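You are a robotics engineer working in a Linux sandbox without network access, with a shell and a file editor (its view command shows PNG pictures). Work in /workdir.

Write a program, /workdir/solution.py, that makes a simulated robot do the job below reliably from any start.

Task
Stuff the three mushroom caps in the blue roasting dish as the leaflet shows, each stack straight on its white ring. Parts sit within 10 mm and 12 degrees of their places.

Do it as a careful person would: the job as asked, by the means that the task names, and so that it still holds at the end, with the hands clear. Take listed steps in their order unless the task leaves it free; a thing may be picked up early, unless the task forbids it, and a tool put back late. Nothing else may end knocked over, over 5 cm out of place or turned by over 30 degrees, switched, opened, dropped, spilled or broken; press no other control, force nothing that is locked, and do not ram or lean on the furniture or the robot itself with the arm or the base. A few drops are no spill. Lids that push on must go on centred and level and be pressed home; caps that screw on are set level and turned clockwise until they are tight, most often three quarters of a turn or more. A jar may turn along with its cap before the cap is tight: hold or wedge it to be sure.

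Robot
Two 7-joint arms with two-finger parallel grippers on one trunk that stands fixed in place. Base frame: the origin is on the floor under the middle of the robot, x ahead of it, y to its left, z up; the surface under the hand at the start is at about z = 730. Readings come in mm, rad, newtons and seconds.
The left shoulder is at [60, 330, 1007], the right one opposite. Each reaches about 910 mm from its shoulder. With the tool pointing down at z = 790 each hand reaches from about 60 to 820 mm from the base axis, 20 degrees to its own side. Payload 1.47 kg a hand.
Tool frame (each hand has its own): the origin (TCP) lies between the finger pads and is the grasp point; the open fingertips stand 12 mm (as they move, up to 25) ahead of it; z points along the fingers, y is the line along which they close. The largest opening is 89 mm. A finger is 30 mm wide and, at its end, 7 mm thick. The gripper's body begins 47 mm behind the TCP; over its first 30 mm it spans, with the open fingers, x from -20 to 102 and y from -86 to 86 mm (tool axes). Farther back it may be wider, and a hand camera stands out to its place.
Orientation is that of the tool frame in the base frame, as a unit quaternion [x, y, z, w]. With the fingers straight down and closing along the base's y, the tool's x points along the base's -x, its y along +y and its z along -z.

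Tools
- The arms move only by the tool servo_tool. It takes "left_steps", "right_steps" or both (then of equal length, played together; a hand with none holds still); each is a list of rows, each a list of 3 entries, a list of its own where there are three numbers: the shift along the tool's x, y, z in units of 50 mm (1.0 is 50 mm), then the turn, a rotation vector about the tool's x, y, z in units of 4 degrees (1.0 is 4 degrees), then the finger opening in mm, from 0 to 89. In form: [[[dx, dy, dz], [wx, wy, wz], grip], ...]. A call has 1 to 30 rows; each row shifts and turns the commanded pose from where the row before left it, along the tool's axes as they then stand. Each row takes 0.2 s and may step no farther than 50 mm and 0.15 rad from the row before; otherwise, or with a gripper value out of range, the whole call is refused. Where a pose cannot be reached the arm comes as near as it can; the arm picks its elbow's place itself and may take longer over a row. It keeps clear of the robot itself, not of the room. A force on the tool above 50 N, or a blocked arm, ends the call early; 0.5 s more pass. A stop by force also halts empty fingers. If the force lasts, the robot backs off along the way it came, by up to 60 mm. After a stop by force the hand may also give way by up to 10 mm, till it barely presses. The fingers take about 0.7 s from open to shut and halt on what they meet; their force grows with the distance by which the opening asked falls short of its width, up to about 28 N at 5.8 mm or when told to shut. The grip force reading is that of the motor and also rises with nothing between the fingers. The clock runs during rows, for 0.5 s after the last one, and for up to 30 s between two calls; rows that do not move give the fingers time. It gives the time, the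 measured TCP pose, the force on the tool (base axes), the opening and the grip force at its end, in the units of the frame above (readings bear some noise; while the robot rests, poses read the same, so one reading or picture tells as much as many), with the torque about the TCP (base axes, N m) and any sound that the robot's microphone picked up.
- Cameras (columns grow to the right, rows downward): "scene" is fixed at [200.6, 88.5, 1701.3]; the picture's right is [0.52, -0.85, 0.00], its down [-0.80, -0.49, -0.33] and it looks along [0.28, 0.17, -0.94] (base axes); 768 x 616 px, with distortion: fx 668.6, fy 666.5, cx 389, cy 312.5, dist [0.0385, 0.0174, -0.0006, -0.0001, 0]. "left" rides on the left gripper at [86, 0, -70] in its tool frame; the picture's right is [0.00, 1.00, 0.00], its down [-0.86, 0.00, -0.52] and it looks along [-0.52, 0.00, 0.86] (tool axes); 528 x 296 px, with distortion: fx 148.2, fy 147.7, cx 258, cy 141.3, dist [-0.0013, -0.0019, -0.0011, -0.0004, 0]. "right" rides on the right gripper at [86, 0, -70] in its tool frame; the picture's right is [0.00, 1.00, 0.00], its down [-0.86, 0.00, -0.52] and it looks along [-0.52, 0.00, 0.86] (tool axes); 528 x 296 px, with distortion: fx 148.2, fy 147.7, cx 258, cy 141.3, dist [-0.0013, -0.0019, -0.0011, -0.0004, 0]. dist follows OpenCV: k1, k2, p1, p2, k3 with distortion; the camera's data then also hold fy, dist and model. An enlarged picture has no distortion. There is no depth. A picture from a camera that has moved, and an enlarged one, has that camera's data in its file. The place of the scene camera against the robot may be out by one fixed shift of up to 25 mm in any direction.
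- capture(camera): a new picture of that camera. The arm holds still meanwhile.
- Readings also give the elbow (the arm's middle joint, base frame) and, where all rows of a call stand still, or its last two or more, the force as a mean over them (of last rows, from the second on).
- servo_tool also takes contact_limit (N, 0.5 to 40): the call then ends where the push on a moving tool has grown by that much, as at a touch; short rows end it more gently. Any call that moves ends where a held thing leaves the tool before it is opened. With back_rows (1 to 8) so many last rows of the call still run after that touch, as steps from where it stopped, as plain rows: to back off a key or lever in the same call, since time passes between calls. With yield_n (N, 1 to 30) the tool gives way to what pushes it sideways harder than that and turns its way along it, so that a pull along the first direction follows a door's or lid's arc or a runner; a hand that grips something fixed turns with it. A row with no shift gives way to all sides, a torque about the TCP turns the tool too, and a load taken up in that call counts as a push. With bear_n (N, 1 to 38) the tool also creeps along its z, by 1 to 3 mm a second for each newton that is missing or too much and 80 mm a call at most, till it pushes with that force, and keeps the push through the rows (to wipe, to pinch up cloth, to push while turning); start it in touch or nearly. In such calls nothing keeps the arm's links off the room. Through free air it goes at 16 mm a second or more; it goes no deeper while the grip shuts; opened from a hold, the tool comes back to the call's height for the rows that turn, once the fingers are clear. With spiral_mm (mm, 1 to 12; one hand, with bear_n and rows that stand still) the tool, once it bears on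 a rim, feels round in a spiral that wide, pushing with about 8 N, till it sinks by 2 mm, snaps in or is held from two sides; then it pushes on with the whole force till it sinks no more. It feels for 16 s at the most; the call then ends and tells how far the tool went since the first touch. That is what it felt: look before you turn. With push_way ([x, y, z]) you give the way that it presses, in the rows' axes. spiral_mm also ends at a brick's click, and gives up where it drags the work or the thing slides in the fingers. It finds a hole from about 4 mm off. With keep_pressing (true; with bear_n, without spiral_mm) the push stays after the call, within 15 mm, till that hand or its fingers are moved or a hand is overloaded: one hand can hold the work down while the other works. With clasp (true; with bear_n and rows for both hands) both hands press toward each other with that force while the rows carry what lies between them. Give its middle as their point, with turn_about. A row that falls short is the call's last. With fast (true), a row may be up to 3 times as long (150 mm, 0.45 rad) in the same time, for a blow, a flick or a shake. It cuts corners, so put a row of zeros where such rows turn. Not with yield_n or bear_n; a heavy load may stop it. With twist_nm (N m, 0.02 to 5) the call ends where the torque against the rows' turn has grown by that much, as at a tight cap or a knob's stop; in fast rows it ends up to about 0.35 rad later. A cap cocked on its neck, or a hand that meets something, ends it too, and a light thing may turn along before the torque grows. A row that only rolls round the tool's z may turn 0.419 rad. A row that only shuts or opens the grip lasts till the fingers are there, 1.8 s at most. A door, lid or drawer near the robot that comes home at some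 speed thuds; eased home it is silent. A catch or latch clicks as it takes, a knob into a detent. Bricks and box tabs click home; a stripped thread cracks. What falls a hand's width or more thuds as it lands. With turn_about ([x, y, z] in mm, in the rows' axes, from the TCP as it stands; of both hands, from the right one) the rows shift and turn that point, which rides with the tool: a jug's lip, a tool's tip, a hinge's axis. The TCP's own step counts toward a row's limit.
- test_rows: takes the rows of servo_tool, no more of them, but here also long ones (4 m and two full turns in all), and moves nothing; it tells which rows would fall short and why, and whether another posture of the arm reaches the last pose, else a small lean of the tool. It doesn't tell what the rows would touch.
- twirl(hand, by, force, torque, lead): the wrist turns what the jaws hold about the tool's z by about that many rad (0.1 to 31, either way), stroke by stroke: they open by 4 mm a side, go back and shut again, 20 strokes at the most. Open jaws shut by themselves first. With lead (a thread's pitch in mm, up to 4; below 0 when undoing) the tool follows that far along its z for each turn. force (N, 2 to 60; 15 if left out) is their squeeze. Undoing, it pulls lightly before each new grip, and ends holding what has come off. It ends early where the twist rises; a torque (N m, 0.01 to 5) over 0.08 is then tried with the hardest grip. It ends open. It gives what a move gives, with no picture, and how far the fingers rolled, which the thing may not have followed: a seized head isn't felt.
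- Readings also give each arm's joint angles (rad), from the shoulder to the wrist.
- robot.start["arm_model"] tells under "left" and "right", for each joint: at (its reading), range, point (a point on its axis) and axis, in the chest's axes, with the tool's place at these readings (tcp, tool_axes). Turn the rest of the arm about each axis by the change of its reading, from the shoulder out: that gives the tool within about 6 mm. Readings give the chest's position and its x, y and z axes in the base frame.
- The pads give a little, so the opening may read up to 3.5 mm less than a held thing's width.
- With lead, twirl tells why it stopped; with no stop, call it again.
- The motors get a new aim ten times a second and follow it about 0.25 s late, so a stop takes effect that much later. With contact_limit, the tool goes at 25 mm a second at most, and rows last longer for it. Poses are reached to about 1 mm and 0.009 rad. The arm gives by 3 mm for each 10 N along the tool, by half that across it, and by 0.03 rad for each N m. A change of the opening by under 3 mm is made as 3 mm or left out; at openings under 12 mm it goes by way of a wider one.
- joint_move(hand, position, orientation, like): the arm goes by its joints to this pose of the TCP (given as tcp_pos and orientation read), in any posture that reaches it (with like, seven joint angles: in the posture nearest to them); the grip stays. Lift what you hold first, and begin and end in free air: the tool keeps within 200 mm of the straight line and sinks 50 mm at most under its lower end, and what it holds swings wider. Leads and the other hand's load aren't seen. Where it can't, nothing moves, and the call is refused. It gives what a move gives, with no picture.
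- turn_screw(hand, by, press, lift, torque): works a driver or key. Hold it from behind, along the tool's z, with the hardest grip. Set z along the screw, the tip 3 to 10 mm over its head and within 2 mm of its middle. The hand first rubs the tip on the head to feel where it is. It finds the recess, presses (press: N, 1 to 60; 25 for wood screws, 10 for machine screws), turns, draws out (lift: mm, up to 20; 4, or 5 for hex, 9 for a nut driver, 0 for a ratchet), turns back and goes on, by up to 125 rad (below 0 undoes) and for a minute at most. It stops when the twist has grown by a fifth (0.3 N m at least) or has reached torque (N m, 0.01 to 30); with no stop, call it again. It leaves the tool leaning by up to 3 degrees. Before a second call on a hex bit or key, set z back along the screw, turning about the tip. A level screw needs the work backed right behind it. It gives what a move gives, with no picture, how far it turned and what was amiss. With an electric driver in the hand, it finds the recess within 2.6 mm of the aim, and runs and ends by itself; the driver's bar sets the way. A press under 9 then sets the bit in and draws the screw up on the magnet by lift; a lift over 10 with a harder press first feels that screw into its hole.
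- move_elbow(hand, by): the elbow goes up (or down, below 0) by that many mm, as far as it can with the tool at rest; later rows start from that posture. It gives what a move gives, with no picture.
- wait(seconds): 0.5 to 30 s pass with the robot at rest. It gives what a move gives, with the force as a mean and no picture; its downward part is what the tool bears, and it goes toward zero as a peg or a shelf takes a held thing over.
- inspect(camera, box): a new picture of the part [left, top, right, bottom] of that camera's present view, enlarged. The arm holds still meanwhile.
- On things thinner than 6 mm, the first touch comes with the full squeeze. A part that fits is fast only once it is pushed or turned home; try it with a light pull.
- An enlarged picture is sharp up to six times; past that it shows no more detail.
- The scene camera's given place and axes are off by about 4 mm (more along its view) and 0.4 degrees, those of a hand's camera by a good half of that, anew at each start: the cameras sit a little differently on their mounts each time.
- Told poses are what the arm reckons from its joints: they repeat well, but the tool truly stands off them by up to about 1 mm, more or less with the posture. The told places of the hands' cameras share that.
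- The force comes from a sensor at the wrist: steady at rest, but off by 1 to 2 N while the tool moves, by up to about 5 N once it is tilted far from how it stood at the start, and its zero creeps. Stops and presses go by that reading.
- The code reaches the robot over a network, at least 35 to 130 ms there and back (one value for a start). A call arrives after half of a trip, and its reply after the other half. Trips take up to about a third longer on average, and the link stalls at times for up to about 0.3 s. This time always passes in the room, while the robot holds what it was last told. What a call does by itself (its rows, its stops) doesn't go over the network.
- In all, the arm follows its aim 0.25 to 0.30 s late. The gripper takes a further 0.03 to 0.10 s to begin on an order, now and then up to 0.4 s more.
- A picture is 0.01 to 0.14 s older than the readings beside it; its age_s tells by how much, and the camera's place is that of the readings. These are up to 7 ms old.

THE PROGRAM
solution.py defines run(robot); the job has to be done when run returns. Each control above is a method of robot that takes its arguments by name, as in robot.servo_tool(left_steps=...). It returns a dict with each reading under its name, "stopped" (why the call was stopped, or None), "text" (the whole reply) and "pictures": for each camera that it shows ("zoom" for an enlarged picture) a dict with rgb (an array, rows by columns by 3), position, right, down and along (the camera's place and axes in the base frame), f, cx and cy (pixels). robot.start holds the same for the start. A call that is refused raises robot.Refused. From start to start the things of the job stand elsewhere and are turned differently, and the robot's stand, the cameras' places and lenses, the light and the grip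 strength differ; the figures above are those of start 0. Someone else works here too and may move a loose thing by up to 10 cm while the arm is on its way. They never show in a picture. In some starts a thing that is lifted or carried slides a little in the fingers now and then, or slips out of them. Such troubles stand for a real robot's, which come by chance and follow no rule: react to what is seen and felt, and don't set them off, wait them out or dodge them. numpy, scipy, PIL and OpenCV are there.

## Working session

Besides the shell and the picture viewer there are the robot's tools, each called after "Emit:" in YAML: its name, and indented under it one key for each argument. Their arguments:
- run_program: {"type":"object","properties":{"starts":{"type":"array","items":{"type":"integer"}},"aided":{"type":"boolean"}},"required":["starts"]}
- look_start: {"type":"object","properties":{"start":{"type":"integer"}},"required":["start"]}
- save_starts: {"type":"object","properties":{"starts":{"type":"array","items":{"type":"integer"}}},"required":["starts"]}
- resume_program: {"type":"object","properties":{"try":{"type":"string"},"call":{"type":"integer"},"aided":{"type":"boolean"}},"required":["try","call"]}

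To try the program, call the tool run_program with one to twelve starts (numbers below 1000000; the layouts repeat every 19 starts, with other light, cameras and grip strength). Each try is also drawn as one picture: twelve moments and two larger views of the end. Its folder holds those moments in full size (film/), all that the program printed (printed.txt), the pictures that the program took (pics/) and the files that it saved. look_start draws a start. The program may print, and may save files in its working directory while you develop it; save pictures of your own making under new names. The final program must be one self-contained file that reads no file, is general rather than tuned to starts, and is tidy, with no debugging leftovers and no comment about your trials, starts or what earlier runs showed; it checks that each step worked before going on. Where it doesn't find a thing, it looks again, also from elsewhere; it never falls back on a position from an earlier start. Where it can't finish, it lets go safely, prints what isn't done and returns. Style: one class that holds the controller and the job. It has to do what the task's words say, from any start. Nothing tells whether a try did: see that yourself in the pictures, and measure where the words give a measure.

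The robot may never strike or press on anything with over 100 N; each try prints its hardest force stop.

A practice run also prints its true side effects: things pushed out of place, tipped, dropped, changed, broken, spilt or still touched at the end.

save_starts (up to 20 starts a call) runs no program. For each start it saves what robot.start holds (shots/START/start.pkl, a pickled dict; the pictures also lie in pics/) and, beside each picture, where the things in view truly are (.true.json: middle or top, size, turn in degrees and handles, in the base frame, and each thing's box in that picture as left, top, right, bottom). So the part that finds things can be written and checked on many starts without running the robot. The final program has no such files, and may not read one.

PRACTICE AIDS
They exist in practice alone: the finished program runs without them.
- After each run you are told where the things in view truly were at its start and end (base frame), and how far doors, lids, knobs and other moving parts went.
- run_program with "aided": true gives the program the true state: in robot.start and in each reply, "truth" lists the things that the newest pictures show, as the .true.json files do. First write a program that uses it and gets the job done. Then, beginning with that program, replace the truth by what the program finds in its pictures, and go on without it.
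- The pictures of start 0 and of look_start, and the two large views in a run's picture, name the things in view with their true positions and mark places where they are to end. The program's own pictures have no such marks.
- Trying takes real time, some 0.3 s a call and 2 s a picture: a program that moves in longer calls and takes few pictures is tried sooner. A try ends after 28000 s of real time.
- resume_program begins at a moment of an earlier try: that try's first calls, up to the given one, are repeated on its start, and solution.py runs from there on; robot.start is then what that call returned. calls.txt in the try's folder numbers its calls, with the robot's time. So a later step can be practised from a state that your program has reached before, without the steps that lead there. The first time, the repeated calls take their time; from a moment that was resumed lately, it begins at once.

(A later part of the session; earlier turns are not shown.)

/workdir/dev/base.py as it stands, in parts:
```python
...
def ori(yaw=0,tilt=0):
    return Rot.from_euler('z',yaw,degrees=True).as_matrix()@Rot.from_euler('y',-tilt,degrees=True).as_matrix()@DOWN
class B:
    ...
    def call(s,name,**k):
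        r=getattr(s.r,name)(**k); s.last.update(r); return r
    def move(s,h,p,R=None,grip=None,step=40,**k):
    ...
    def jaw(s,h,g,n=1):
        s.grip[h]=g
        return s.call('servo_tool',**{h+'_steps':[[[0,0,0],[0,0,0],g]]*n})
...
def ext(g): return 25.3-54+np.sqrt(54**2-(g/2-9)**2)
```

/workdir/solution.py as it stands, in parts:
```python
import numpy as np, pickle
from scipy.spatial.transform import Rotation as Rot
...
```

Emit:
run_program:
  starts: [0,1,5,6]
  aided: true

```text
start 0: the program ran to its end; ended at 194 s after 94 calls; force stops 0; side effects: stuff patty0 broken; stuff patty1 broken; picture: runs/009_start0/film.png
truly, at the start (base frame, mm): roasting dish middle [638.0, 213.0, 741.0], turned -93.0 degrees; mushroom cap middle [485.0, 366.0, 745.0], turned 91.0 degrees; lamb patty middle [464.0, -48.0, 747.0], turned 89.0 degrees; tomato slice middle [404.0, 467.0, 736.0], turned -14.0 degrees; goat cheese round middle [324.0, 52.0, 746.0], turned -164.0 degrees; mushroom cap middle [479.0, 202.0, 745.0], turned 126.0 degrees; lamb patty middle [547.0, -80.0, 747.0], turned 8.0 degrees; tomato slice middle [326.0, 220.0, 745.0], turned 149.0 degrees; goat cheese round middle [332.0, -21.0, 748.0], turned -52.0 degrees; mushroom cap middle [469.0, 58.0, 745.0], turned -175.0 degrees; lamb patty middle [644.0, -41.0, 747.0], turned -46.0 degrees; tomato slice middle [367.0, 134.0, 746.0], turned 140.0 degrees; goat cheese round middle [399.0, -100.0, 748.0], turned 163.0 degrees; lamb skewer middle [594.0, 487.0, 829.0], turned 90.0 degrees; topping board middle [367.0, 115.0, 735.0], turned -90.0 degrees; lamb skewer middle [658.0, 487.0, 829.0], turned 137.0 degrees
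truly, at the end (base frame, mm): roasting dish middle [638.0, 213.0, 741.0], turned -93.0 degrees; mushroom cap middle [485.0, 366.0, 745.0], turned 91.0 degrees; lamb patty middle [464.0, -49.0, 747.0], turned 90.0 degrees; tomato slice middle [403.0, 467.0, 736.0], turned -15.0 degrees; goat cheese round middle [324.0, 52.0, 746.0], turned -164.0 degrees; mushroom cap middle [479.0, 202.0, 745.0], turned 126.0 degrees; lamb patty middle [548.0, -81.0, 747.0], turned 7.0 degrees; tomato slice middle [326.0, 220.0, 745.0], turned 149.0 degrees; goat cheese round middle [332.0, -21.0, 748.0], turned -52.0 degrees; mushroom cap middle [469.0, 58.0, 745.0], turned -175.0 degrees; lamb patty middle [644.0, -41.0, 747.0], turned -47.0 degrees; tomato slice middle [368.0, 134.0, 746.0], turned 139.0 degrees; goat cheese round middle [399.0, -100.0, 748.0], turned 163.0 degrees; mixing wheel middle [392.0, -375.0, 754.0], turned 90.0 degrees; lamb skewer middle [589.0, 551.0, 829.0], turned -176.0 degrees; lamb skewer middle [591.0, 613.0, 829.0], turned -82.0 degrees
lamb rel 161 |58.5: 58.1/0.0 58.1/0.1 |55.3: 55.5/1.6 55.5/1.7 |52.1: 52.5/1.0! 52.5/1.5 |48.9: 50.3/0.0! 50.3/0.1 ^ 50.3/0.1! 50.3/0.0 50.3/0.0 dz-34
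toma rel 144 |53.5: 54.0/0.0 54.0/0.0 |50.3: 50.3/0.1 50.3/0.1 |47.1: 46.2/2.4 46.2/2.6 ^ 46.2/1.5 46.2/1.8 46.2/2.1 dz-1
lamb rel  62 |58.5: 58.5/0.2 58.5/0.0 |55.3: 55.9/0.6 55.9/0.9 |52.1: 53.3/1.0! 53.3/1.2 |48.9: 47.4/21.3 49.2/2.3 ^ 49.2/2.0 49.2/1.4 49.2/2.0 dz0
lamb rel 116 |58.5: 58.8/0.1 58.8/0.0 |55.3: 55.1/1.0 55.1/0.9 |52.1: 53.3/4.7 53.3/4.5 ^ 53.3/4.4 53.3/4.6 53.3/4.8 dz-2
toma rel 150 |53.5: 54.0/0.0 54.0/0.3 |50.3: 50.3/1.0 50.0/0.2 |47.1: 50.0/0.2! 46.6/1.2 |43.9: 48.5/10.9! 45.1/2.6 ^ 44.8/2.5 44.8/2.0 44.8/2.7 dz-0

start 1: the program ran to its end; ended at 228 s after 111 calls; force stops 0; side effects: none; picture: runs/009_start1/film.png
truly, at the start (base frame, mm): roasting dish middle [695.0, 112.0, 741.0], turned -93.0 degrees; mushroom cap middle [544.0, 244.0, 745.0], turned 97.0 degrees; lamb patty middle [493.0, -162.0, 747.0], turned -76.0 degrees; tomato slice middle [417.0, 200.0, 746.0], turned 90.0 degrees; goat cheese round middle [383.0, -17.0, 748.0], turned 108.0 degrees; mushroom cap middle [543.0, 103.0, 745.0], turned 161.0 degrees; lamb patty middle [606.0, -156.0, 747.0], turned 164.0 degrees; tomato slice middle [385.0, 68.0, 746.0], turned 63.0 degrees; goat cheese round middle [373.0, -106.0, 746.0], turned -119.0 degrees; mushroom cap middle [520.0, -39.0, 745.0], turned -170.0 degrees; lamb patty middle [708.0, -188.0, 747.0], turned 39.0 degrees; tomato slice middle [506.0, 368.0, 736.0], turned 176.0 degrees; goat cheese round middle [364.0, -177.0, 743.0], turned -76.0 degrees; lamb skewer middle [644.0, 387.0, 829.0], turned 90.0 degrees; topping board middle [417.0, 15.0, 735.0], turned -90.0 degrees; lamb skewer middle [708.0, 388.0, 829.0], turned 137.0 degrees
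truly, at the end (base frame, mm): roasting dish middle [695.0, 112.0, 741.0], turned -93.0 degrees; mushroom cap middle [544.0, 244.0, 745.0], turned 97.0 degrees; lamb patty middle [492.0, -162.0, 747.0], turned -75.0 degrees; tomato slice middle [418.0, 201.0, 746.0], turned 90.0 degrees; goat cheese round middle [383.0, -17.0, 748.0], turned 108.0 degrees; mushroom cap middle [543.0, 103.0, 745.0], turned 161.0 degrees; lamb patty middle [606.0, -156.0, 747.0], turned 164.0 degrees; tomato slice middle [388.0, 63.0, 746.0], turned 64.0 degrees; goat cheese round middle [373.0, -106.0, 746.0], turned -120.0 degrees; mushroom cap middle [520.0, -39.0, 745.0], turned -170.0 degrees; lamb patty middle [708.0, -189.0, 747.0], turned 38.0 degrees; tomato slice middle [506.0, 369.0, 736.0], turned 175.0 degrees; goat cheese round middle [364.0, -177.0, 743.0], turned -76.0 degrees; mixing wheel middle [442.0, -475.0, 754.0], turned 90.0 degrees; spout cap middle [442.0, -390.0, 748.0], turned 90.0 degrees; drying board middle [487.0, -430.0, 739.0], turned -90.0 degrees
lamb rel 146 |58.5: 57.9/0.0 57.9/0.0 |55.3: 55.7/1.5 55.7/2.0 |52.1: 53.1/4.0! 52.8/2.6 ^ 52.8/2.8 52.8/2.2 52.8/2.3 dz0
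toma rel  20 |53.5: 54.1/0.2 54.1/0.0 |50.3: 50.6/1.0 50.6/0.6 |47.1: 46.7/3.0 46.7/2.2 |43.9: 46.1/0.6 45.1/3.1 ^ 45.1/1.9 45.1/2.8 45.1/2.1 dz-1
lamb rel  86 |58.5: 58.2/0.1 58.2/0.1 |55.3: 50.9/12.8 55.7/0.1 |52.1: 52.8/3.9 52.8/3.0 ^ 52.8/4.0 52.8/3.4 52.8/3.5 dz-1
toma rel  47 |53.5: 53.8/0.1 53.8/0.0 |50.3: 50.9/0.9 50.9/0.6 |47.1: 49.6/0.0! 48.6/7.3 ^ 47.4/0.1! 47.4/0.0 47.4/0.0 dz-35
lamb rel  31 |58.5: 58.2/0.1 58.2/0.0 |55.3: 54.1/20.2 56.0/0.1 |52.1: 52.8/2.1! 52.8/2.1 |48.9: 50.9/6.1 50.9/6.4 ^ 50.9/6.7 50.9/5.8 50.9/6.4 dz-1
toma rel 134 |53.5: 52.8/0.1 52.8/0.1 |50.3: 50.6/0.7 49.9/0.2 |47.1: 49.6/0.0! 46.7/1.8 |43.9: 43.5/12.2 44.8/2.9 ^ 44.5/2.9 44.5/3.1 44.5/3.2 dz-0

start 5: the program ran to its end; ended at 184 s after 92 calls; force stops 0; side effects: none; picture: runs/009_start5/film.png
truly, at the start (base frame, mm): roasting dish middle [533.0, 56.0, 741.0], turned -95.0 degrees; mushroom cap middle [383.0, 203.0, 745.0], turned 79.0 degrees; lamb patty middle [393.0, -198.0, 747.0], turned 88.0 degrees; tomato slice middle [270.0, 182.0, 746.0], turned 30.0 degrees; goat cheese round middle [267.0, -95.0, 748.0], turned 90.0 degrees; mushroom cap middle [371.0, 62.0, 745.0], turned 153.0 degrees; lamb patty middle [476.0, -201.0, 747.0], turned 158.0 degrees; tomato slice middle [224.0, 92.0, 744.0], turned 175.0 degrees; goat cheese round middle [252.0, -160.0, 748.0], turned 8.0 degrees; mushroom cap middle [370.0, -89.0, 745.0], turned -170.0 degrees; lamb patty middle [559.0, -203.0, 747.0], turned -132.0 degrees; tomato slice middle [267.0, -16.0, 746.0], turned 140.0 degrees; goat cheese round middle [267.0, -227.0, 748.0], turned 90.0 degrees; shaker lid middle [377.0, -432.0, 766.0], turned 90.0 degrees; patty board middle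 [476.0, -201.0, 734.0], turned -92.0 degrees; shaker beaker middle [480.0, -530.0, 796.0], turned -90.0 degrees
truly, at the end (base frame, mm): roasting dish middle [533.0, 56.0, 741.0], turned -95.0 degrees; mushroom cap middle [383.0, 203.0, 745.0], turned 79.0 degrees; lamb patty middle [393.0, -198.0, 747.0], turned 88.0 degrees; tomato slice middle [270.0, 182.0, 746.0], turned 30.0 degrees; goat cheese round middle [267.0, -95.0, 748.0], turned 90.0 degrees; mushroom cap middle [371.0, 62.0, 745.0], turned 153.0 degrees; lamb patty middle [476.0, -199.0, 747.0], turned 159.0 degrees; tomato slice middle [224.0, 92.0, 744.0], turned 175.0 degrees; goat cheese round middle [252.0, -160.0, 748.0], turned 8.0 degrees; mushroom cap middle [370.0, -89.0, 745.0], turned -170.0 degrees; lamb patty middle [558.0, -203.0, 747.0], turned -132.0 degrees; tomato slice middle [268.0, -17.0, 746.0], turned 140.0 degrees; goat cheese round middle [267.0, -227.0, 748.0], turned 90.0 degrees; mixing wheel middle [292.0, -525.0, 754.0], turned 90.0 degrees; sealing ring middle [377.0, -525.0, 750.0], turned 90.0 degrees; spout cap middle [292.0, -440.0, 748.0], turned 90.0 degrees
lamb rel 162 |58.5: 58.1/0.0 58.1/0.0 |55.3: 55.8/1.5 55.8/1.0 |52.1: 53.8/4.9 53.8/5.1 ^ 53.8/5.2 53.8/4.5 53.8/4.8 dz-1
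toma rel  80 |53.5: 52.6/0.0 52.6/0.1 |50.3: 50.3/0.6 50.3/0.6 |47.1: 48.0/1.6 48.0/1.2 |43.9: 45.2/2.8 45.2/2.6 ^ 45.2/2.9 45.2/2.6 45.2/2.9 dz-1
lamb rel  92 |58.5: 58.1/0.0 58.1/0.0 |55.3: 56.2/1.2 56.2/1.9 |52.1: 53.8/5.2 53.8/4.9 ^ 53.8/4.7 53.8/5.1 53.8/4.5 dz-2
lamb rel  22 |58.5: 58.5/0.1 58.5/0.0 |55.3: 56.2/1.3 56.2/1.4 |52.1: 53.8/5.0 53.8/4.4 ^ 53.8/4.7 53.8/5.0 53.8/4.6 dz-1
toma rel 110 |53.5: 53.0/0.1 53.0/0.1 |50.3: 50.7/0.7 50.7/0.5 |47.1: 47.6/2.3 47.6/1.5 |43.9: 46.0/3.5 45.6/3.6 ^ 45.6/2.7 45.6/2.8 45.6/2.8 dz-1

start 6: the program ran to its end; ended at 196 s after 98 calls; force stops 0; side effects: none; picture: runs/009_start6/film.png
truly, at the start (base frame, mm): roasting dish middle [729.0, 204.0, 741.0], turned -88.0 degrees; mushroom cap middle [570.0, 305.0, 745.0], turned 90.0 degrees; lamb patty middle [580.0, -61.0, 747.0], turned 91.0 degrees; tomato slice middle [507.0, 477.0, 736.0], turned 69.0 degrees; goat cheese round middle [467.0, 55.0, 748.0], turned 90.0 degrees; mushroom cap middle [570.0, 183.0, 745.0], turned 140.0 degrees; lamb patty middle [662.0, -60.0, 747.0], turned 161.0 degrees; tomato slice middle [467.0, 217.0, 746.0], turned 115.0 degrees; goat cheese round middle [438.0, -17.0, 748.0], turned 1.0 degrees; mushroom cap middle [585.0, 57.0, 745.0], turned -174.0 degrees; lamb patty middle [782.0, -98.0, 747.0], turned -7.0 degrees; tomato slice middle [467.0, 134.0, 746.0], turned 140.0 degrees; goat cheese round middle [440.0, -94.0, 748.0], turned -159.0 degrees; lamb skewer middle [694.0, 487.0, 829.0], turned 90.0 degrees; topping board middle [467.0, 115.0, 735.0], turned -90.0 degrees; patty board middle [662.0, -60.0, 734.0], turned -89.0 degrees
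truly, at the end (base frame, mm): roasting dish middle [729.0, 204.0, 741.0], turned -88.0 degrees; mushroom cap middle [570.0, 305.0, 745.0], turned 90.0 degrees; lamb patty middle [580.0, -61.0, 747.0], turned 91.0 degrees; tomato slice middle [507.0, 477.0, 736.0], turned 68.0 degrees; goat cheese round middle [467.0, 55.0, 748.0], turned 90.0 degrees; mushroom cap middle [570.0, 183.0, 745.0], turned 140.0 degrees; lamb patty middle [663.0, -59.0, 747.0], turned 161.0 degrees; tomato slice middle [468.0, 217.0, 746.0], turned 116.0 degrees; goat cheese round middle [438.0, -17.0, 748.0], turned 1.0 degrees; mushroom cap middle [585.0, 57.0, 745.0], turned -174.0 degrees; lamb patty middle [782.0, -98.0, 747.0], turned -7.0 degrees; tomato slice middle [467.0, 134.0, 746.0], turned 139.0 degrees; goat cheese round middle [440.0, -94.0, 748.0], turned -159.0 degrees; mixing wheel middle [492.0, -375.0, 754.0], turned 90.0 degrees
lamb rel 159 |58.5: 58.0/0.1 58.0/0.0 |55.3: 55.6/1.3 55.6/1.3 |52.1: 53.1/3.2! 52.7/1.7 |48.9: 50.8/6.1 50.8/7.0 ^ 50.8/6.5 50.8/6.4 50.8/6.7 dz0
toma rel  61 |53.5: 54.0/0.0 54.0/0.0 |50.3: 50.4/0.4 50.0/0.3 |47.1: 48.3/3.6! 47.7/0.9 |43.9: 44.7/0.9! 44.7/1.2 ^ 44.7/1.5 44.7/1.4 44.7/0.9 dz1
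lamb rel  89 |58.5: 58.0/0.0 58.0/0.0 |55.3: 56.1/1.1 56.1/1.1 |52.1: 54.0/0.0 52.1/2.2 |48.9: 50.8/6.3 50.8/6.2 ^ 50.8/5.9 50.8/6.2 50.8/5.4 dz-1
toma rel 175 |53.5: 53.5/0.0 53.5/0.0 |50.3: 48.7/0.8 48.7/1.2 |47.1: 46.8/2.0 46.8/2.0 |43.9: 46.8/7.4! 43.7/3.8 ^ 43.3/4.0 43.3/3.8 43.3/3.3 dz-1
toma rel 150 |53.5: 53.5/0.1 53.5/0.2 |50.3: 48.3/19.1 50.0/0.9 |47.1: 48.1/1.6! 47.7/1.3 |43.9: 45.1/3.3! 44.7/1.4 ^ 44.7/1.7 44.7/1.5 44.7/2.3 dz-0
```

```bash
cd /workdir && cp dev/base.py solution.py && cat >> solution.py <<'EOF'
def run(robot):
    b=B(robot); out=open('log.txt','w')
    b.move('right',[250,-570,1020],ori(-90)); b.move('left',[250,570,1020],ori(90))
    b.call('capture',camera='scene'); T=b.last['truth']
    todo=[t for t in T if t['name'] in('lamb patty','tomato slice') and t['tilt']<3]
    cm={'lamb':[54,53,52],'toma':[45,47,46]}
    for i,t in enumerate(todo):
        c=np.array(t['centre']); h='left' if c[1]>0 else 'right'; s=1 if h=='left' else -1
        if np.hypot(c[0]-60,c[1]-330*s)>700: continue
        dia,ht=t['size'][0],t['size'][2]; top=t['foot_top_z'][1]
        depth=12 if dia>55 else 10.5; g=cm[t['name'][:4]].pop(0)
        P=list(c[:2]); z=top-depth+ext(g)
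        def rd():
            l=b.last; return ' %.1f/%.1f%s'%(l[h+'_grip_width'],l[h+'_gripper_force'],'!' if l['stopped'] else '')
        txt='%s %d'%(t['name'][:4],g)
        for k,yaw in enumerate([30,30,30,90,90,90]):
            R=ori(s*yaw)
            if k==0: b.move(h,P+[900],R,grip=dia+14)
            b.move(h,P+[800],R,grip=dia+14); b.move(h,P+[z],R,step=10,contact_limit=4)
            if k%3==2: b.jaw(h,dia+2)
            t0=b.last['time']; b.jaw(h,g); txt+='\n   %.1fs'%(b.last['time']-t0)+rd(); b.call('wait',seconds=1); txt+=rd()
            b.move(h,P+[z+30],R,step=10); txt+=' ^'+rd(); b.call('wait',seconds=2); txt+=rd()
            b.call('capture',camera=h); q=min((u['centre'] for u in b.last['truth'] if u['name']==t['name']),key=lambda u:np.hypot(*(np.array(u[:2])-c[:2])))
            txt+=' dz%.0f'%(q[2]-c[2]-30); P=list(q[:2]) if q[2]-c[2]<5 else P
            b.move(h,P+[z+1],R,step=5); txt+=' v'+rd(); b.jaw(h,dia+14); b.move(h,P+[800],R)
        b.move(h,P+[900],R); b.move(h,[250,570*s,1020],ori(90*s)); print(txt,file=out)
    out.close()
EOF
```

```text
(no output)
```

Emit:
run_program:
  starts: [0,1]
  aided: true

```text
start 0: the program ran to its end; ended at 481 s after 328 calls; force stops 0; side effects: stuff patty0 broken; stuff patty1 broken; picture: runs/010_start0/film.png
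truly, at the start (base frame, mm): roasting dish middle [638.0, 213.0, 741.0], turned -93.0 degrees; mushroom cap middle [485.0, 366.0, 745.0], turned 91.0 degrees; lamb patty middle [464.0, -48.0, 747.0], turned 89.0 degrees; tomato slice middle [404.0, 467.0, 736.0], turned -14.0 degrees; goat cheese round middle [324.0, 52.0, 746.0], turned -164.0 degrees; mushroom cap middle [479.0, 202.0, 745.0], turned 126.0 degrees; lamb patty middle [547.0, -80.0, 747.0], turned 8.0 degrees; tomato slice middle [326.0, 220.0, 745.0], turned 149.0 degrees; goat cheese round middle [332.0, -21.0, 748.0], turned -52.0 degrees; mushroom cap middle [469.0, 58.0, 745.0], turned -175.0 degrees; lamb patty middle [644.0, -41.0, 747.0], turned -46.0 degrees; tomato slice middle [367.0, 134.0, 746.0], turned 140.0 degrees; goat cheese round middle [399.0, -100.0, 748.0], turned 163.0 degrees; lamb skewer middle [594.0, 487.0, 829.0], turned 90.0 degrees; topping board middle [367.0, 115.0, 735.0], turned -90.0 degrees; lamb skewer middle [658.0, 487.0, 829.0], turned 137.0 degrees
truly, at the end (base frame, mm): roasting dish middle [638.0, 213.0, 741.0], turned -93.0 degrees; mushroom cap middle [485.0, 366.0, 745.0], turned 91.0 degrees; lamb patty middle [464.0, -48.0, 747.0], turned 88.0 degrees; tomato slice middle [403.0, 465.0, 736.0], turned -14.0 degrees; goat cheese round middle [324.0, 52.0, 746.0], turned -164.0 degrees; mushroom cap middle [479.0, 202.0, 745.0], turned 126.0 degrees; lamb patty middle [547.0, -79.0, 747.0], turned 8.0 degrees; tomato slice middle [326.0, 220.0, 745.0], turned 149.0 degrees; goat cheese round middle [332.0, -21.0, 748.0], turned -52.0 degrees; mushroom cap middle [469.0, 58.0, 745.0], turned -175.0 degrees; lamb patty middle [644.0, -40.0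, 747.0], turned -47.0 degrees; tomato slice middle [366.0, 131.0, 746.0], turned 139.0 degrees; goat cheese round middle [399.0, -100.0, 748.0], turned 163.0 degrees; mixing wheel middle [392.0, -375.0, 754.0], turned 90.0 degrees; lamb skewer middle [589.0, 551.0, 829.0], turned -176.0 degrees; lamb skewer middle [591.0, 613.0, 829.0], turned -82.0 degrees

start 1: the program ran to its end; ended at 566 s after 393 calls; force stops 0; side effects: none; picture: runs/010_start1/film.png
truly, at the start (base frame, mm): roasting dish middle [695.0, 112.0, 741.0], turned -93.0 degrees; mushroom cap middle [544.0, 244.0, 745.0], turned 97.0 degrees; lamb patty middle [493.0, -162.0, 747.0], turned -76.0 degrees; tomato slice middle [417.0, 200.0, 746.0], turned 90.0 degrees; goat cheese round middle [383.0, -17.0, 748.0], turned 108.0 degrees; mushroom cap middle [543.0, 103.0, 745.0], turned 161.0 degrees; lamb patty middle [606.0, -156.0, 747.0], turned 164.0 degrees; tomato slice middle [385.0, 68.0, 746.0], turned 63.0 degrees; goat cheese round middle [373.0, -106.0, 746.0], turned -119.0 degrees; mushroom cap middle [520.0, -39.0, 745.0], turned -170.0 degrees; lamb patty middle [708.0, -188.0, 747.0], turned 39.0 degrees; tomato slice middle [506.0, 368.0, 736.0], turned 176.0 degrees; goat cheese round middle [364.0, -177.0, 743.0], turned -76.0 degrees; lamb skewer middle [644.0, 387.0, 829.0], turned 90.0 degrees; topping board middle [417.0, 15.0, 735.0], turned -90.0 degrees; lamb skewer middle [708.0, 388.0, 829.0], turned 137.0 degrees
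truly, at the end (base frame, mm): roasting dish middle [695.0, 112.0, 741.0], turned -93.0 degrees; mushroom cap middle [544.0, 244.0, 745.0], turned 97.0 degrees; lamb patty middle [493.0, -163.0, 747.0], turned -76.0 degrees; tomato slice middle [417.0, 200.0, 746.0], turned 92.0 degrees; goat cheese round middle [383.0, -17.0, 748.0], turned 108.0 degrees; mushroom cap middle [543.0, 103.0, 745.0], turned 161.0 degrees; lamb patty middle [606.0, -156.0, 747.0], turned 163.0 degrees; tomato slice middle [385.0, 70.0, 746.0], turned 63.0 degrees; goat cheese round middle [373.0, -106.0, 745.0], turned -120.0 degrees; mushroom cap middle [520.0, -39.0, 745.0], turned -170.0 degrees; lamb patty middle [709.0, -187.0, 747.0], turned 34.0 degrees; tomato slice middle [506.0, 368.0, 736.0], turned 175.0 degrees; goat cheese round middle [364.0, -177.0, 743.0], turned -76.0 degrees; mixing wheel middle [442.0, -475.0, 754.0], turned 90.0 degrees; spout cap middle [442.0, -390.0, 748.0], turned 90.0 degrees; drying board middle [487.0, -430.0, 739.0], turned -90.0 degrees
```

```bash
cd /workdir && paste <(cat runs/010_start0/log.txt) <(cat runs/010_start1/log.txt) | column -t -s $'\t'
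```

```text
bash: column: command not found
```

```bash
cd /workdir && cat runs/010_start0/log.txt; echo; cat runs/010_start1/log.txt
```

```text
lamb 54
   1.0s 54.4/4.1 54.4/3.1 ^ 54.4/2.6 54.4/3.5 dz-1 v 54.4/3.7
   1.2s 54.4/3.7 54.4/3.3 ^ 54.0/3.0 54.4/3.4 dz0 v 54.4/3.6
   1.2s 54.4/2.4 54.4/2.7 ^ 54.4/2.5 54.4/2.9 dz0 v 54.4/2.6
   1.0s 51.1/19.3 54.0/0.0 ^ 54.0/0.0! 54.0/0.0 dz-30 v 54.0/0.2
   1.0s 54.0/0.0 54.0/0.1 ^ 53.6/0.1 53.6/0.1 dz-30 v 53.6/0.2
   1.0s 54.0/0.0 54.0/0.1 ^ 53.6/0.1 53.6/0.0 dz-30 v 54.0/0.5
toma 45
   1.0s 43.7/21.5 45.1/2.0 ^ 44.8/1.9 44.8/2.1 dz-1 v 45.1/2.0
   1.2s 45.5/2.2 45.5/1.9 ^ 45.5/1.8 45.5/1.2 dz-2 v 45.5/1.1
   1.9s 45.9/1.0! 45.5/1.2 ^ 45.5/0.7 45.5/1.1 dz0 v 45.5/1.2
   1.0s 45.9/2.9 45.9/2.8 ^ 45.5/1.7 45.5/2.1 dz-2 v 45.5/2.3
   1.7s 45.9/1.4! 45.9/1.1 ^ 45.9/1.2 45.9/1.1 dz0 v 45.9/1.6
   1.2s 45.5/1.9 45.5/1.9 ^ 45.5/1.3 45.5/1.8 dz-2 v 45.5/1.9
lamb 53
   1.8s 54.0/4.3 54.0/4.3 ^ 54.0/4.3 54.0/3.8 dz0 v 54.0/4.0
   1.0s 54.0/4.8 53.3/0.1 ^ 53.6/0.2! 53.6/0.0 dz-24 v 53.6/0.6
   1.0s 53.6/0.4 53.6/0.1 ^ 53.6/0.1 53.6/0.7 dz0 v 53.6/0.1
   1.1s 53.6/2.1 53.6/1.9 ^ 53.6/3.2 53.6/1.6 dz0 v 53.6/2.7
   1.6s 53.6/0.2! 53.6/0.9 ^ 53.6/0.8 53.6/1.7 dz1 v 53.6/0.3
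   1.0s 53.3/1.5 53.3/1.9 ^ 53.3/1.6 53.3/1.8 dz0 v 53.3/1.8
lamb 52
   1.9s 53.6/3.8! 53.6/2.9 ^ 53.6/3.0 53.6/3.3 dz1 v 53.6/3.5
   1.1s 52.5/9.1 53.3/3.8 ^ 53.3/3.2 53.3/3.7 dz-1 v 53.3/3.2
   1.7s 52.9/0.5! 52.9/1.2 ^ 52.9/0.6! 52.9/1.0 dz-23 v 52.9/1.0
   1.1s 52.9/3.5 52.9/2.8 ^ 52.9/2.3 52.9/2.6 dz-2 v 52.9/3.1
   1.1s 53.3/3.6 53.3/3.5 ^ 53.3/3.1 53.3/3.7 dz0 v 53.3/3.5
   1.0s 50.7/23.5 52.5/0.7 ^ 52.5/1.1! 52.5/0.7 dz-23 v 52.5/0.7
toma 47
   1.7s 47.4/1.0! 47.7/1.5 ^ 47.7/1.4 47.7/1.2 dz0 v 47.7/0.8
   1.2s 45.9/2.5 45.9/3.0 ^ 45.5/2.0 45.5/2.4 dz-2 v 45.5/2.1
   1.6s 49.6/0.3! 47.7/1.3 ^ 47.7/1.4 47.7/0.9 dz0 v 47.7/1.3
   1.8s 50.3/0.0! 47.4/1.4 ^ 47.4/1.4 47.4/1.5 dz-2 v 47.4/0.9
   1.3s 50.3/0.6 47.7/1.3 ^ 47.7/1.2! 47.7/1.4 dz-24 v 47.7/1.0
   1.6s 47.7/0.8! 48.1/1.3 ^ 48.1/1.2 48.1/0.6 dz0 v 48.1/1.3

lamb 54
   1.1s 54.7/1.5 54.7/2.3 ^ 54.7/2.1 54.7/1.2 dz0 v 54.7/2.2
   1.0s 54.7/2.9 54.7/2.4 ^ 54.7/2.6 54.7/2.8 dz0 v 54.7/2.5
   0.8s 54.7/2.0 54.7/2.5 ^ 54.7/2.7 54.7/2.3 dz1 v 54.7/2.0
   1.2s 54.4/3.4 54.7/3.9 ^ 54.7/3.9 54.7/3.8 dz0 v 54.7/3.8
   1.0s 54.7/3.5 54.7/3.2 ^ 54.7/3.4 54.7/3.4 dz-1 v 54.7/3.6
   1.2s 54.7/3.8 54.7/3.6 ^ 54.7/3.4 54.7/3.5 dz-1 v 54.7/2.9
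toma 45
   1.0s 46.4/3.6 46.4/2.7 ^ 46.4/2.7 46.4/2.5 dz-1 v 46.4/2.5
   1.1s 46.4/3.7 46.1/2.5 ^ 46.1/2.7 46.1/2.5 dz-3 v 45.4/2.2
   1.0s 46.4/3.2 46.4/2.6 ^ 46.1/2.5 46.1/2.7 dz-1 v 46.1/2.3
   1.1s 46.4/2.8 46.4/2.6 ^ 46.1/3.0 46.1/2.7 dz-2 v 46.1/2.5
   1.3s 46.4/3.2 46.4/2.5 ^ 46.1/2.2 46.1/2.4 dz-1 v 46.1/3.2
   1.0s 46.1/3.1 46.1/2.4 ^ 46.1/3.0 46.1/2.6 dz-2 v 46.1/2.9
lamb 53
   1.2s 54.1/5.7 54.1/4.9 ^ 54.1/5.1 54.1/5.0 dz1 v 54.1/5.2
   1.0s 54.1/5.2 54.1/4.9 ^ 54.1/5.1 54.1/5.1 dz0 v 54.1/5.0
   1.0s 54.4/4.2 54.4/4.0 ^ 54.4/4.3 54.4/3.8 dz0 v 54.4/4.1
   1.0s 53.8/9.2 54.1/0.5 ^ 54.1/0.9! 54.1/0.9 dz-21 v 54.1/1.3
   1.0s 53.8/1.4 53.8/1.5 ^ 53.8/1.2 53.8/1.7 dz0 v 53.8/1.3
   1.7s 54.4/0.1! 54.4/0.0 ^ 54.4/0.1 54.4/0.2 dz-30 v 54.4/0.0
toma 47
   1.0s 48.0/2.9 47.7/2.7 ^ 47.7/1.6 47.7/1.1 dz-1 v 47.7/1.1
   1.7s 48.3/2.6! 48.0/1.2 ^ 48.0/1.9 48.0/1.4 dz0 v 48.0/1.5
   1.2s 46.4/3.0 46.4/3.1 ^ 46.4/2.6 46.4/2.7 dz-2 v 46.4/2.0
   1.0s 47.7/2.2 47.7/2.0 ^ 47.7/1.2 47.7/1.3 dz-1 v 47.7/1.6
   1.7s 47.7/1.5! 47.7/0.9 ^ 47.7/1.3 47.7/1.1 dz0 v 47.7/1.6
   1.6s 48.3/4.2! 47.7/1.9 ^ 46.7/1.5 46.7/1.4 dz1 v 46.7/2.0
lamb 52
   1.9s 54.1/8.2 53.8/7.1 ^ 53.8/6.6 53.8/7.0 dz0 v 53.8/7.0
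   1.8s 54.1/5.7 53.8/5.5 ^ 53.8/5.6 53.8/5.7 dz0 v 53.8/5.7
   1.0s 53.8/6.1 53.8/6.1 ^ 53.8/5.9 53.8/6.0 dz0 v 54.4/0.4
   1.6s 53.8/6.3 53.8/6.6 ^ 53.8/6.8 53.8/6.4 dz0 v 53.8/6.1
   1.0s 53.8/6.9 54.1/4.9 ^ 54.1/5.2 54.1/4.6 dz0 v 54.1/5.0
   1.3s 51.5/23.7 52.8/2.0 ^ 52.8/2.0! 52.8/2.0 dz-23 v 52.8/2.4
toma 46
   2.0s 46.7/2.2 46.7/3.0 ^ 46.7/2.2 46.7/2.5 dz-1 v 46.7/2.2
   1.2s 45.4/3.7 45.4/3.4 ^ 45.4/3.4 45.4/3.1 dz-1 v 45.4/2.7
   1.0s 47.4/2.5 47.4/2.4 ^ 47.4/2.1 47.4/1.8 dz-1 v 47.4/2.2
   1.0s 46.7/2.4 46.7/2.1 ^ 46.7/2.3 46.7/2.0 dz-1 v 46.7/2.2
   1.8s 46.7/1.1! 47.4/0.8 ^ 46.7/1.2 46.7/1.4 dz1 v 46.7/1.3
   1.0s 46.7/2.2 46.7/1.9 ^ 46.4/1.1 46.4/1.6 dz-1 v 46.4/1.5
```

```bash
cd /workdir && cp dev/base.py solution.py && cat >> solution.py <<'EOF'
def run(robot):
    b=B(robot); out=open('log.txt','w'); h='left'
    b.move('right',[250,-570,1020],ori(-90))
    def rd():
        l=b.last; return ' %.1f/%.1f%s'%(l[h+'_grip_width'],l[h+'_gripper_force'],'!' if l['stopped'] else '')
    def rows(gs,d):
        b.grip[h]=gs[-1]; t0=b.last['time']
        b.call('servo_tool',left_steps=[[[d*(-1)**i/50,0,0],[0,0,0],g] for i,g in enumerate(gs)])
        return ' %.1fs'%(b.last['time']-t0)+rd()
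    P=[367,134]; R=ori(30); z=752-10.5+ext(47)
    b.move(h,P+[850],R,grip=66)
    txt='free'
    for k in range(16): txt+=rows([47+0.3*k],0); rows([66],0)
    print(txt,file=out)
    b.move(h,P+[z],R,step=10)
    for name,gs,d in [('only',[47],0),('move1',[47],.3),('move6',[47]*6,.3),('ramp',[62,59,56,53,50,47],.3),('still4',[47]*4,0)]:
        print(name,file=out)
        for k in range(7):
            txt=rows(gs,d)
            for j in range(3): b.call('wait',seconds=0.5); txt+=rd()
            print('  ',txt,file=out); rows([66],0); b.move(h,P+[z],R)
    out.close()
EOF
```

```text
(no output)
```

Emit:
run_program:
  starts: [0]
  aided: true

```text
start 0: the program ran to its end; ended at 289 s after 245 calls; force stops 0; side effects: none; picture: runs/011_start0/film.png
truly, at the start (base frame, mm): roasting dish middle [638.0, 213.0, 741.0], turned -93.0 degrees; mushroom cap middle [485.0, 366.0, 745.0], turned 91.0 degrees; lamb patty middle [464.0, -48.0, 747.0], turned 89.0 degrees; tomato slice middle [404.0, 467.0, 736.0], turned -14.0 degrees; goat cheese round middle [324.0, 52.0, 746.0], turned -164.0 degrees; mushroom cap middle [479.0, 202.0, 745.0], turned 126.0 degrees; lamb patty middle [547.0, -80.0, 747.0], turned 8.0 degrees; tomato slice middle [326.0, 220.0, 745.0], turned 149.0 degrees; goat cheese round middle [332.0, -21.0, 748.0], turned -52.0 degrees; mushroom cap middle [469.0, 58.0, 745.0], turned -175.0 degrees; lamb patty middle [644.0, -41.0, 747.0], turned -46.0 degrees; tomato slice middle [367.0, 134.0, 746.0], turned 140.0 degrees; goat cheese round middle [399.0, -100.0, 748.0], turned 163.0 degrees; lamb skewer middle [594.0, 487.0, 829.0], turned 90.0 degrees; topping board middle [367.0, 115.0, 735.0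], turned -90.0 degrees; lamb skewer middle [658.0, 487.0, 829.0], turned 137.0 degrees
truly, at the end (base frame, mm): roasting dish middle [638.0, 213.0, 741.0], turned -93.0 degrees; mushroom cap middle [485.0, 366.0, 745.0], turned 91.0 degrees; lamb patty middle [464.0, -48.0, 747.0], turned 89.0 degrees; tomato slice middle [404.0, 467.0, 736.0], turned -14.0 degrees; goat cheese round middle [322.0, 51.0, 745.0], turned -165.0 degrees; mushroom cap middle [479.0, 202.0, 745.0], turned 126.0 degrees; lamb patty middle [547.0, -80.0, 747.0], turned 8.0 degrees; tomato slice middle [324.0, 220.0, 744.0], turned 149.0 degrees; goat cheese round middle [333.0, -21.0, 748.0], turned -52.0 degrees; mushroom cap middle [469.0, 58.0, 745.0], turned -175.0 degrees; lamb patty middle [644.0, -41.0, 747.0], turned -46.0 degrees; tomato slice middle [370.0, 135.0, 746.0], turned 147.0 degrees; goat cheese round middle [399.0, -100.0, 748.0], turned 163.0 degrees; topping board middle [368.0, 115.0, 735.0], turned -90.0 degrees; patty board middle [547.0, -48.0, 734.0], turned -91.0 degrees; mixing wheel middle [392.0, -375.0, 754.0], turned 90.0 degrees
```

```bash
cd /workdir && cat runs/011_start0/log.txt
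```

```text
free 1.1s 46.6/0.0 1.0s 46.6/0.0 1.0s 48.1/0.2 1.1s 48.1/0.1 1.0s 48.1/0.1 1.0s 48.8/0.1 1.1s 48.8/0.1 1.0s 48.8/0.1 1.2s 48.8/0.1 1.1s 50.0/0.0 1.0s 50.0/0.1 1.0s 50.0/0.1 1.0s 50.7/0.1 1.1s 50.7/0.1 1.0s 50.7/0.1 1.1s 52.2/0.1
only
    1.2s 44.4/17.7 46.2/14.2 47.7/1.6 47.7/1.0
    1.7s 48.1/3.1! 47.7/1.3 47.7/1.1 47.7/2.0
    1.7s 48.1/2.7! 47.7/1.7 47.7/1.0 47.7/1.5
    1.2s 45.5/3.3 45.5/3.2 45.5/3.1 45.5/2.9
    2.0s 47.7/1.0! 48.1/1.5 48.1/1.3 48.1/1.5
    1.1s 47.7/2.5 47.7/1.2 47.7/1.0 47.7/1.3
    1.8s 47.7/0.9! 47.7/1.1 47.7/0.9 47.7/0.9
move1
    1.6s 49.2/1.0! 47.4/1.5 47.4/1.5 47.4/1.5
    1.3s 47.7/1.9 47.7/1.5 47.7/2.2 47.7/1.9
    1.7s 48.5/2.2! 48.1/1.8 47.7/1.2 47.7/0.9
    1.7s 47.7/0.3! 48.1/1.3 48.1/0.9 48.1/1.2
    1.0s 48.1/2.3 47.7/1.7 47.7/1.3 47.7/1.2
    1.6s 48.8/3.1! 46.6/1.9 46.6/2.0 46.6/1.3
    1.8s 49.6/0.6! 49.6/0.5 47.7/1.0 47.7/1.2
move6
    1.8s 49.6/0.1! 47.7/0.6 48.1/1.3 48.1/1.4
    2.0s 47.7/1.8 47.7/1.3 47.7/1.4 47.7/1.0
    1.8s 48.5/2.5! 48.1/2.1 47.7/1.7 47.7/1.7
    2.0s 47.7/1.1! 47.4/1.1 47.4/0.9 47.4/1.6
    2.0s 46.2/2.0 46.6/1.1 46.6/1.9 46.6/1.8
    2.3s 46.2/1.9 46.2/1.4 46.2/1.8 46.2/1.5
    1.6s 48.1/3.1! 47.4/0.6 47.4/0.8 47.4/1.3
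ramp
    2.2s 45.5/2.8 45.5/2.0 45.5/2.6 45.5/2.1
    2.2s 46.6/1.7 46.6/2.1 46.2/1.5 46.2/1.6
    2.3s 45.9/3.2 45.5/2.2 45.5/1.8 45.5/1.5
    2.2s 45.9/2.6 45.5/2.4 45.5/2.0 45.5/2.0
    2.5s 47.7/1.6! 47.4/1.6 47.4/0.8 47.4/1.2
    1.8s 45.9/3.3 45.5/2.1 45.5/2.0 45.5/2.7
    2.4s 45.5/2.5 45.5/2.6 45.5/2.4 45.5/2.8
still4
    1.8s 46.2/2.1 46.2/1.6 46.2/1.8 46.2/1.8
    1.7s 48.1/6.7! 47.7/1.5 47.4/1.1 47.4/1.5
    1.9s 46.2/1.2 46.2/2.1 46.2/1.7 46.2/1.8
    1.8s 46.2/1.4 46.2/1.7 46.2/1.5 46.2/2.1
    1.6s 48.1/2.8! 47.4/0.9 47.4/0.4 47.4/0.6
    1.7s 47.7/1.1! 47.7/0.8 47.7/1.5 47.7/1.2
    1.9s 46.2/1.8 46.2/1.7 46.2/1.6 46.2/1.2
```

```bash
cd /workdir && cp dev/base.py solution.py && cat >> solution.py <<'EOF'
def run(robot):
    b=B(robot); out=open('log.txt','w'); h='left'
    b.move('right',[250,-570,1020],ori(-90))
    def rd():
        l=b.last; return ' %.1f/%.0f%s'%(l[h+'_grip_width'],l[h+'_gripper_force'],'!' if l['stopped'] else '')
    def rows(gs,d):
        b.grip[h]=gs[-1]; t0=b.last['time']
        b.call('servo_tool',left_steps=[[[d*(-1)**i/50,0,0],[0,0,0],g] for i,g in enumerate(gs)])
        return ' %.1fs'%(b.last['time']-t0)+rd()
    P=[367,134]; R=ori(30); z=752-10.5+ext(47)
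    b.move(h,P+[850],R,grip=89)
    def trial(g,n):
        txt=rows([g],2.5); t0=b.last['time']
        for j in range(n): b.call('capture',camera=h); txt+=rd()
        print(txt,'(%.1fs)'%(b.last['time']-t0),file=out)
    for k in range(2): trial(47,6); rows([89],-2.5)
    trial(47,4); trial(45,6); trial(49,6); trial(48,6); rows([89],-2.5)
    b.move(h,P+[z],R,step=10)
    for k in range(8):
        trial(47,16); rows([89],0); b.move(h,P+[z],R)
    out.close()
EOF
```

```text
(no output)
```

Emit:
run_program:
  starts: [0]

```text
start 0: the program ran to its end; ended at 66 s after 198 calls; force stops 0; side effects: none; picture: runs/012_start0/film.png
truly, at the start (base frame, mm): roasting dish middle [638.0, 213.0, 741.0], turned -93.0 degrees; mushroom cap middle [485.0, 366.0, 745.0], turned 91.0 degrees; lamb patty middle [464.0, -48.0, 747.0], turned 89.0 degrees; tomato slice middle [404.0, 467.0, 736.0], turned -14.0 degrees; goat cheese round middle [324.0, 52.0, 746.0], turned -164.0 degrees; mushroom cap middle [479.0, 202.0, 745.0], turned 126.0 degrees; lamb patty middle [547.0, -80.0, 747.0], turned 8.0 degrees; tomato slice middle [326.0, 220.0, 745.0], turned 149.0 degrees; goat cheese round middle [332.0, -21.0, 748.0], turned -52.0 degrees; mushroom cap middle [469.0, 58.0, 745.0], turned -175.0 degrees; lamb patty middle [644.0, -41.0, 747.0], turned -46.0 degrees; tomato slice middle [367.0, 134.0, 746.0], turned 140.0 degrees; goat cheese round middle [399.0, -100.0, 748.0], turned 163.0 degrees; lamb skewer middle [594.0, 487.0, 829.0], turned 90.0 degrees; topping board middle [367.0, 115.0, 735.0], turned -90.0 degrees; lamb skewer middle [658.0, 487.0, 829.0], turned 137.0 degrees
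truly, at the end (base frame, mm): roasting dish middle [638.0, 213.0, 741.0], turned -93.0 degrees; mushroom cap middle [485.0, 366.0, 745.0], turned 91.0 degrees; lamb patty middle [464.0, -48.0, 747.0], turned 89.0 degrees; tomato slice middle [404.0, 467.0, 736.0], turned -14.0 degrees; goat cheese round middle [324.0, 52.0, 746.0], turned -164.0 degrees; mushroom cap middle [479.0, 202.0, 745.0], turned 126.0 degrees; lamb patty middle [547.0, -80.0, 747.0], turned 8.0 degrees; tomato slice middle [325.0, 220.0, 745.0], turned 149.0 degrees; goat cheese round middle [332.0, -21.0, 748.0], turned -52.0 degrees; mushroom cap middle [469.0, 58.0, 745.0], turned -175.0 degrees; lamb patty middle [644.0, -41.0, 747.0], turned -46.0 degrees; tomato slice middle [365.0, 132.0, 746.0], turned 141.0 degrees; goat cheese round middle [399.0, -100.0, 748.0], turned 163.0 degrees; topping board middle [367.0, 115.0, 735.0], turned -90.0 degrees; patty board middle [547.0, -48.0, 734.0], turned -91.0 degrees; mixing wheel middle [392.0, -375.0, 754.0], turned 90.0 degrees
```

```bash
cd /workdir && cat runs/012_start0/log.txt
```

```text
 1.4s 47.4/0 47.4/0 47.4/0 47.4/0 47.4/0 47.4/0 47.4/0 (0.0s)
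 1.4s 47.4/0 47.4/0 47.4/0 47.4/0 47.4/0 47.4/0 47.4/0 (0.0s)
 1.3s 46.6/0 46.6/0 46.6/0 46.6/0 46.6/0 (0.0s)
 1.8s 44.0/0 44.0/0 44.0/0 44.0/0 44.0/0 44.0/0 44.0/0 (0.0s)
 2.1s 48.8/0 48.8/0 48.8/0 48.8/0 48.8/0 48.8/0 48.8/0 (0.0s)
 1.6s 48.8/0 48.8/0 48.8/0 48.8/0 48.8/0 48.8/0 48.8/0 (0.0s)
 0.8s 48.5/9 48.5/9 48.5/9 48.5/9 48.5/9 48.5/9 48.5/9 48.5/9 48.5/9 48.5/9 48.5/9 48.5/9 48.5/9 48.5/9 48.5/9 48.5/9 48.5/9 (0.0s)
 0.8s 48.8/5 48.8/5 48.8/5 48.8/5 48.8/5 48.8/5 48.8/5 48.8/5 48.8/5 48.8/5 48.8/5 48.8/5 48.8/5 48.8/5 48.8/5 48.8/5 48.8/5 (0.0s)
 1.4s 42.5/0 42.5/0 42.5/0 42.5/0 42.5/0 42.5/0 42.5/0 42.5/0 42.5/0 42.5/0 42.5/0 42.5/0 42.5/0 42.5/0 42.5/0 42.5/0 42.5/0 (0.0s)
 1.4s 45.9/3 45.9/3 45.9/3 45.9/3 45.9/3 45.9/3 45.9/3 45.9/3 45.9/3 45.9/3 45.9/3 45.9/3 45.9/3 45.9/3 45.9/3 45.9/3 45.9/3 (0.0s)
 1.5s 50.3/0 50.3/0 50.3/0 50.3/0 50.3/0 50.3/0 50.3/0 50.3/0 50.3/0 50.3/0 50.3/0 50.3/0 50.3/0 50.3/0 50.3/0 50.3/0 50.3/0 (0.0s)
 1.3s 47.7/2 47.7/2 47.7/2 47.7/2 47.7/2 47.7/2 47.7/2 47.7/2 47.7/2 47.7/2 47.7/2 47.7/2 47.7/2 47.7/2 47.7/2 47.7/2 47.7/2 (0.0s)
 1.4s 47.7/2 47.7/2 47.7/2 47.7/2 47.7/2 47.7/2 47.7/2 47.7/2 47.7/2 47.7/2 47.7/2 47.7/2 47.7/2 47.7/2 47.7/2 47.7/2 47.7/2 (0.0s)
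 1.4s 45.9/3 45.9/3 45.9/3 45.9/3 45.9/3 45.9/3 45.9/3 45.9/3 45.9/3 45.9/3 45.9/3 45.9/3 45.9/3 45.9/3 45.9/3 45.9/3 45.9/3 (0.0s)
```

```bash
cd /workdir && sed -i "s/for j in range(n): b.call('capture',camera=h); txt+=rd()/for j in range(n): time.sleep(0.06); b.call('capture',camera=h); txt+=rd()/; s/^import numpy as np, pickle/import numpy as np, pickle, time/; s/trial(47,16)/trial(47,20)/" solution.py && grep -n sleep solution.py
```

```text
55:        for j in range(n): time.sleep(0.06); b.call('capture',camera=h); txt+=rd()
```

Emit:
run_program:
  starts: [0]
  aided: true

```text
start 0: the program ran to its end; ended at 80 s after 230 calls; force stops 0; side effects: none; picture: runs/013_start0/film.png
truly, at the start (base frame, mm): roasting dish middle [638.0, 213.0, 741.0], turned -93.0 degrees; mushroom cap middle [485.0, 366.0, 745.0], turned 91.0 degrees; lamb patty middle [464.0, -48.0, 747.0], turned 89.0 degrees; tomato slice middle [404.0, 467.0, 736.0], turned -14.0 degrees; goat cheese round middle [324.0, 52.0, 746.0], turned -164.0 degrees; mushroom cap middle [479.0, 202.0, 745.0], turned 126.0 degrees; lamb patty middle [547.0, -80.0, 747.0], turned 8.0 degrees; tomato slice middle [326.0, 220.0, 745.0], turned 149.0 degrees; goat cheese round middle [332.0, -21.0, 748.0], turned -52.0 degrees; mushroom cap middle [469.0, 58.0, 745.0], turned -175.0 degrees; lamb patty middle [644.0, -41.0, 747.0], turned -46.0 degrees; tomato slice middle [367.0, 134.0, 746.0], turned 140.0 degrees; goat cheese round middle [399.0, -100.0, 748.0], turned 163.0 degrees; lamb skewer middle [594.0, 487.0, 829.0], turned 90.0 degrees; topping board middle [367.0, 115.0, 735.0], turned -90.0 degrees; lamb skewer middle [658.0, 487.0, 829.0], turned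 137.0 degrees
truly, at the end (base frame, mm): roasting dish middle [638.0, 213.0, 741.0], turned -93.0 degrees; mushroom cap middle [485.0, 366.0, 745.0], turned 91.0 degrees; lamb patty middle [464.0, -48.0, 747.0], turned 89.0 degrees; tomato slice middle [404.0, 467.0, 736.0], turned -14.0 degrees; goat cheese round middle [324.0, 52.0, 746.0], turned -164.0 degrees; mushroom cap middle [479.0, 202.0, 745.0], turned 126.0 degrees; lamb patty middle [547.0, -80.0, 747.0], turned 8.0 degrees; tomato slice middle [325.0, 220.0, 745.0], turned 149.0 degrees; goat cheese round middle [332.0, -21.0, 748.0], turned -52.0 degrees; mushroom cap middle [469.0, 58.0, 745.0], turned -175.0 degrees; lamb patty middle [644.0, -41.0, 747.0], turned -46.0 degrees; tomato slice middle [365.0, 134.0, 746.0], turned 141.0 degrees; goat cheese round middle [399.0, -100.0, 748.0], turned 163.0 degrees; topping board middle [367.0, 115.0, 735.0], turned -90.0 degrees; patty board middle [547.0, -48.0, 734.0], turned -91.0 degrees; mixing wheel middle [392.0, -375.0, 754.0], turned 90.0 degrees
```

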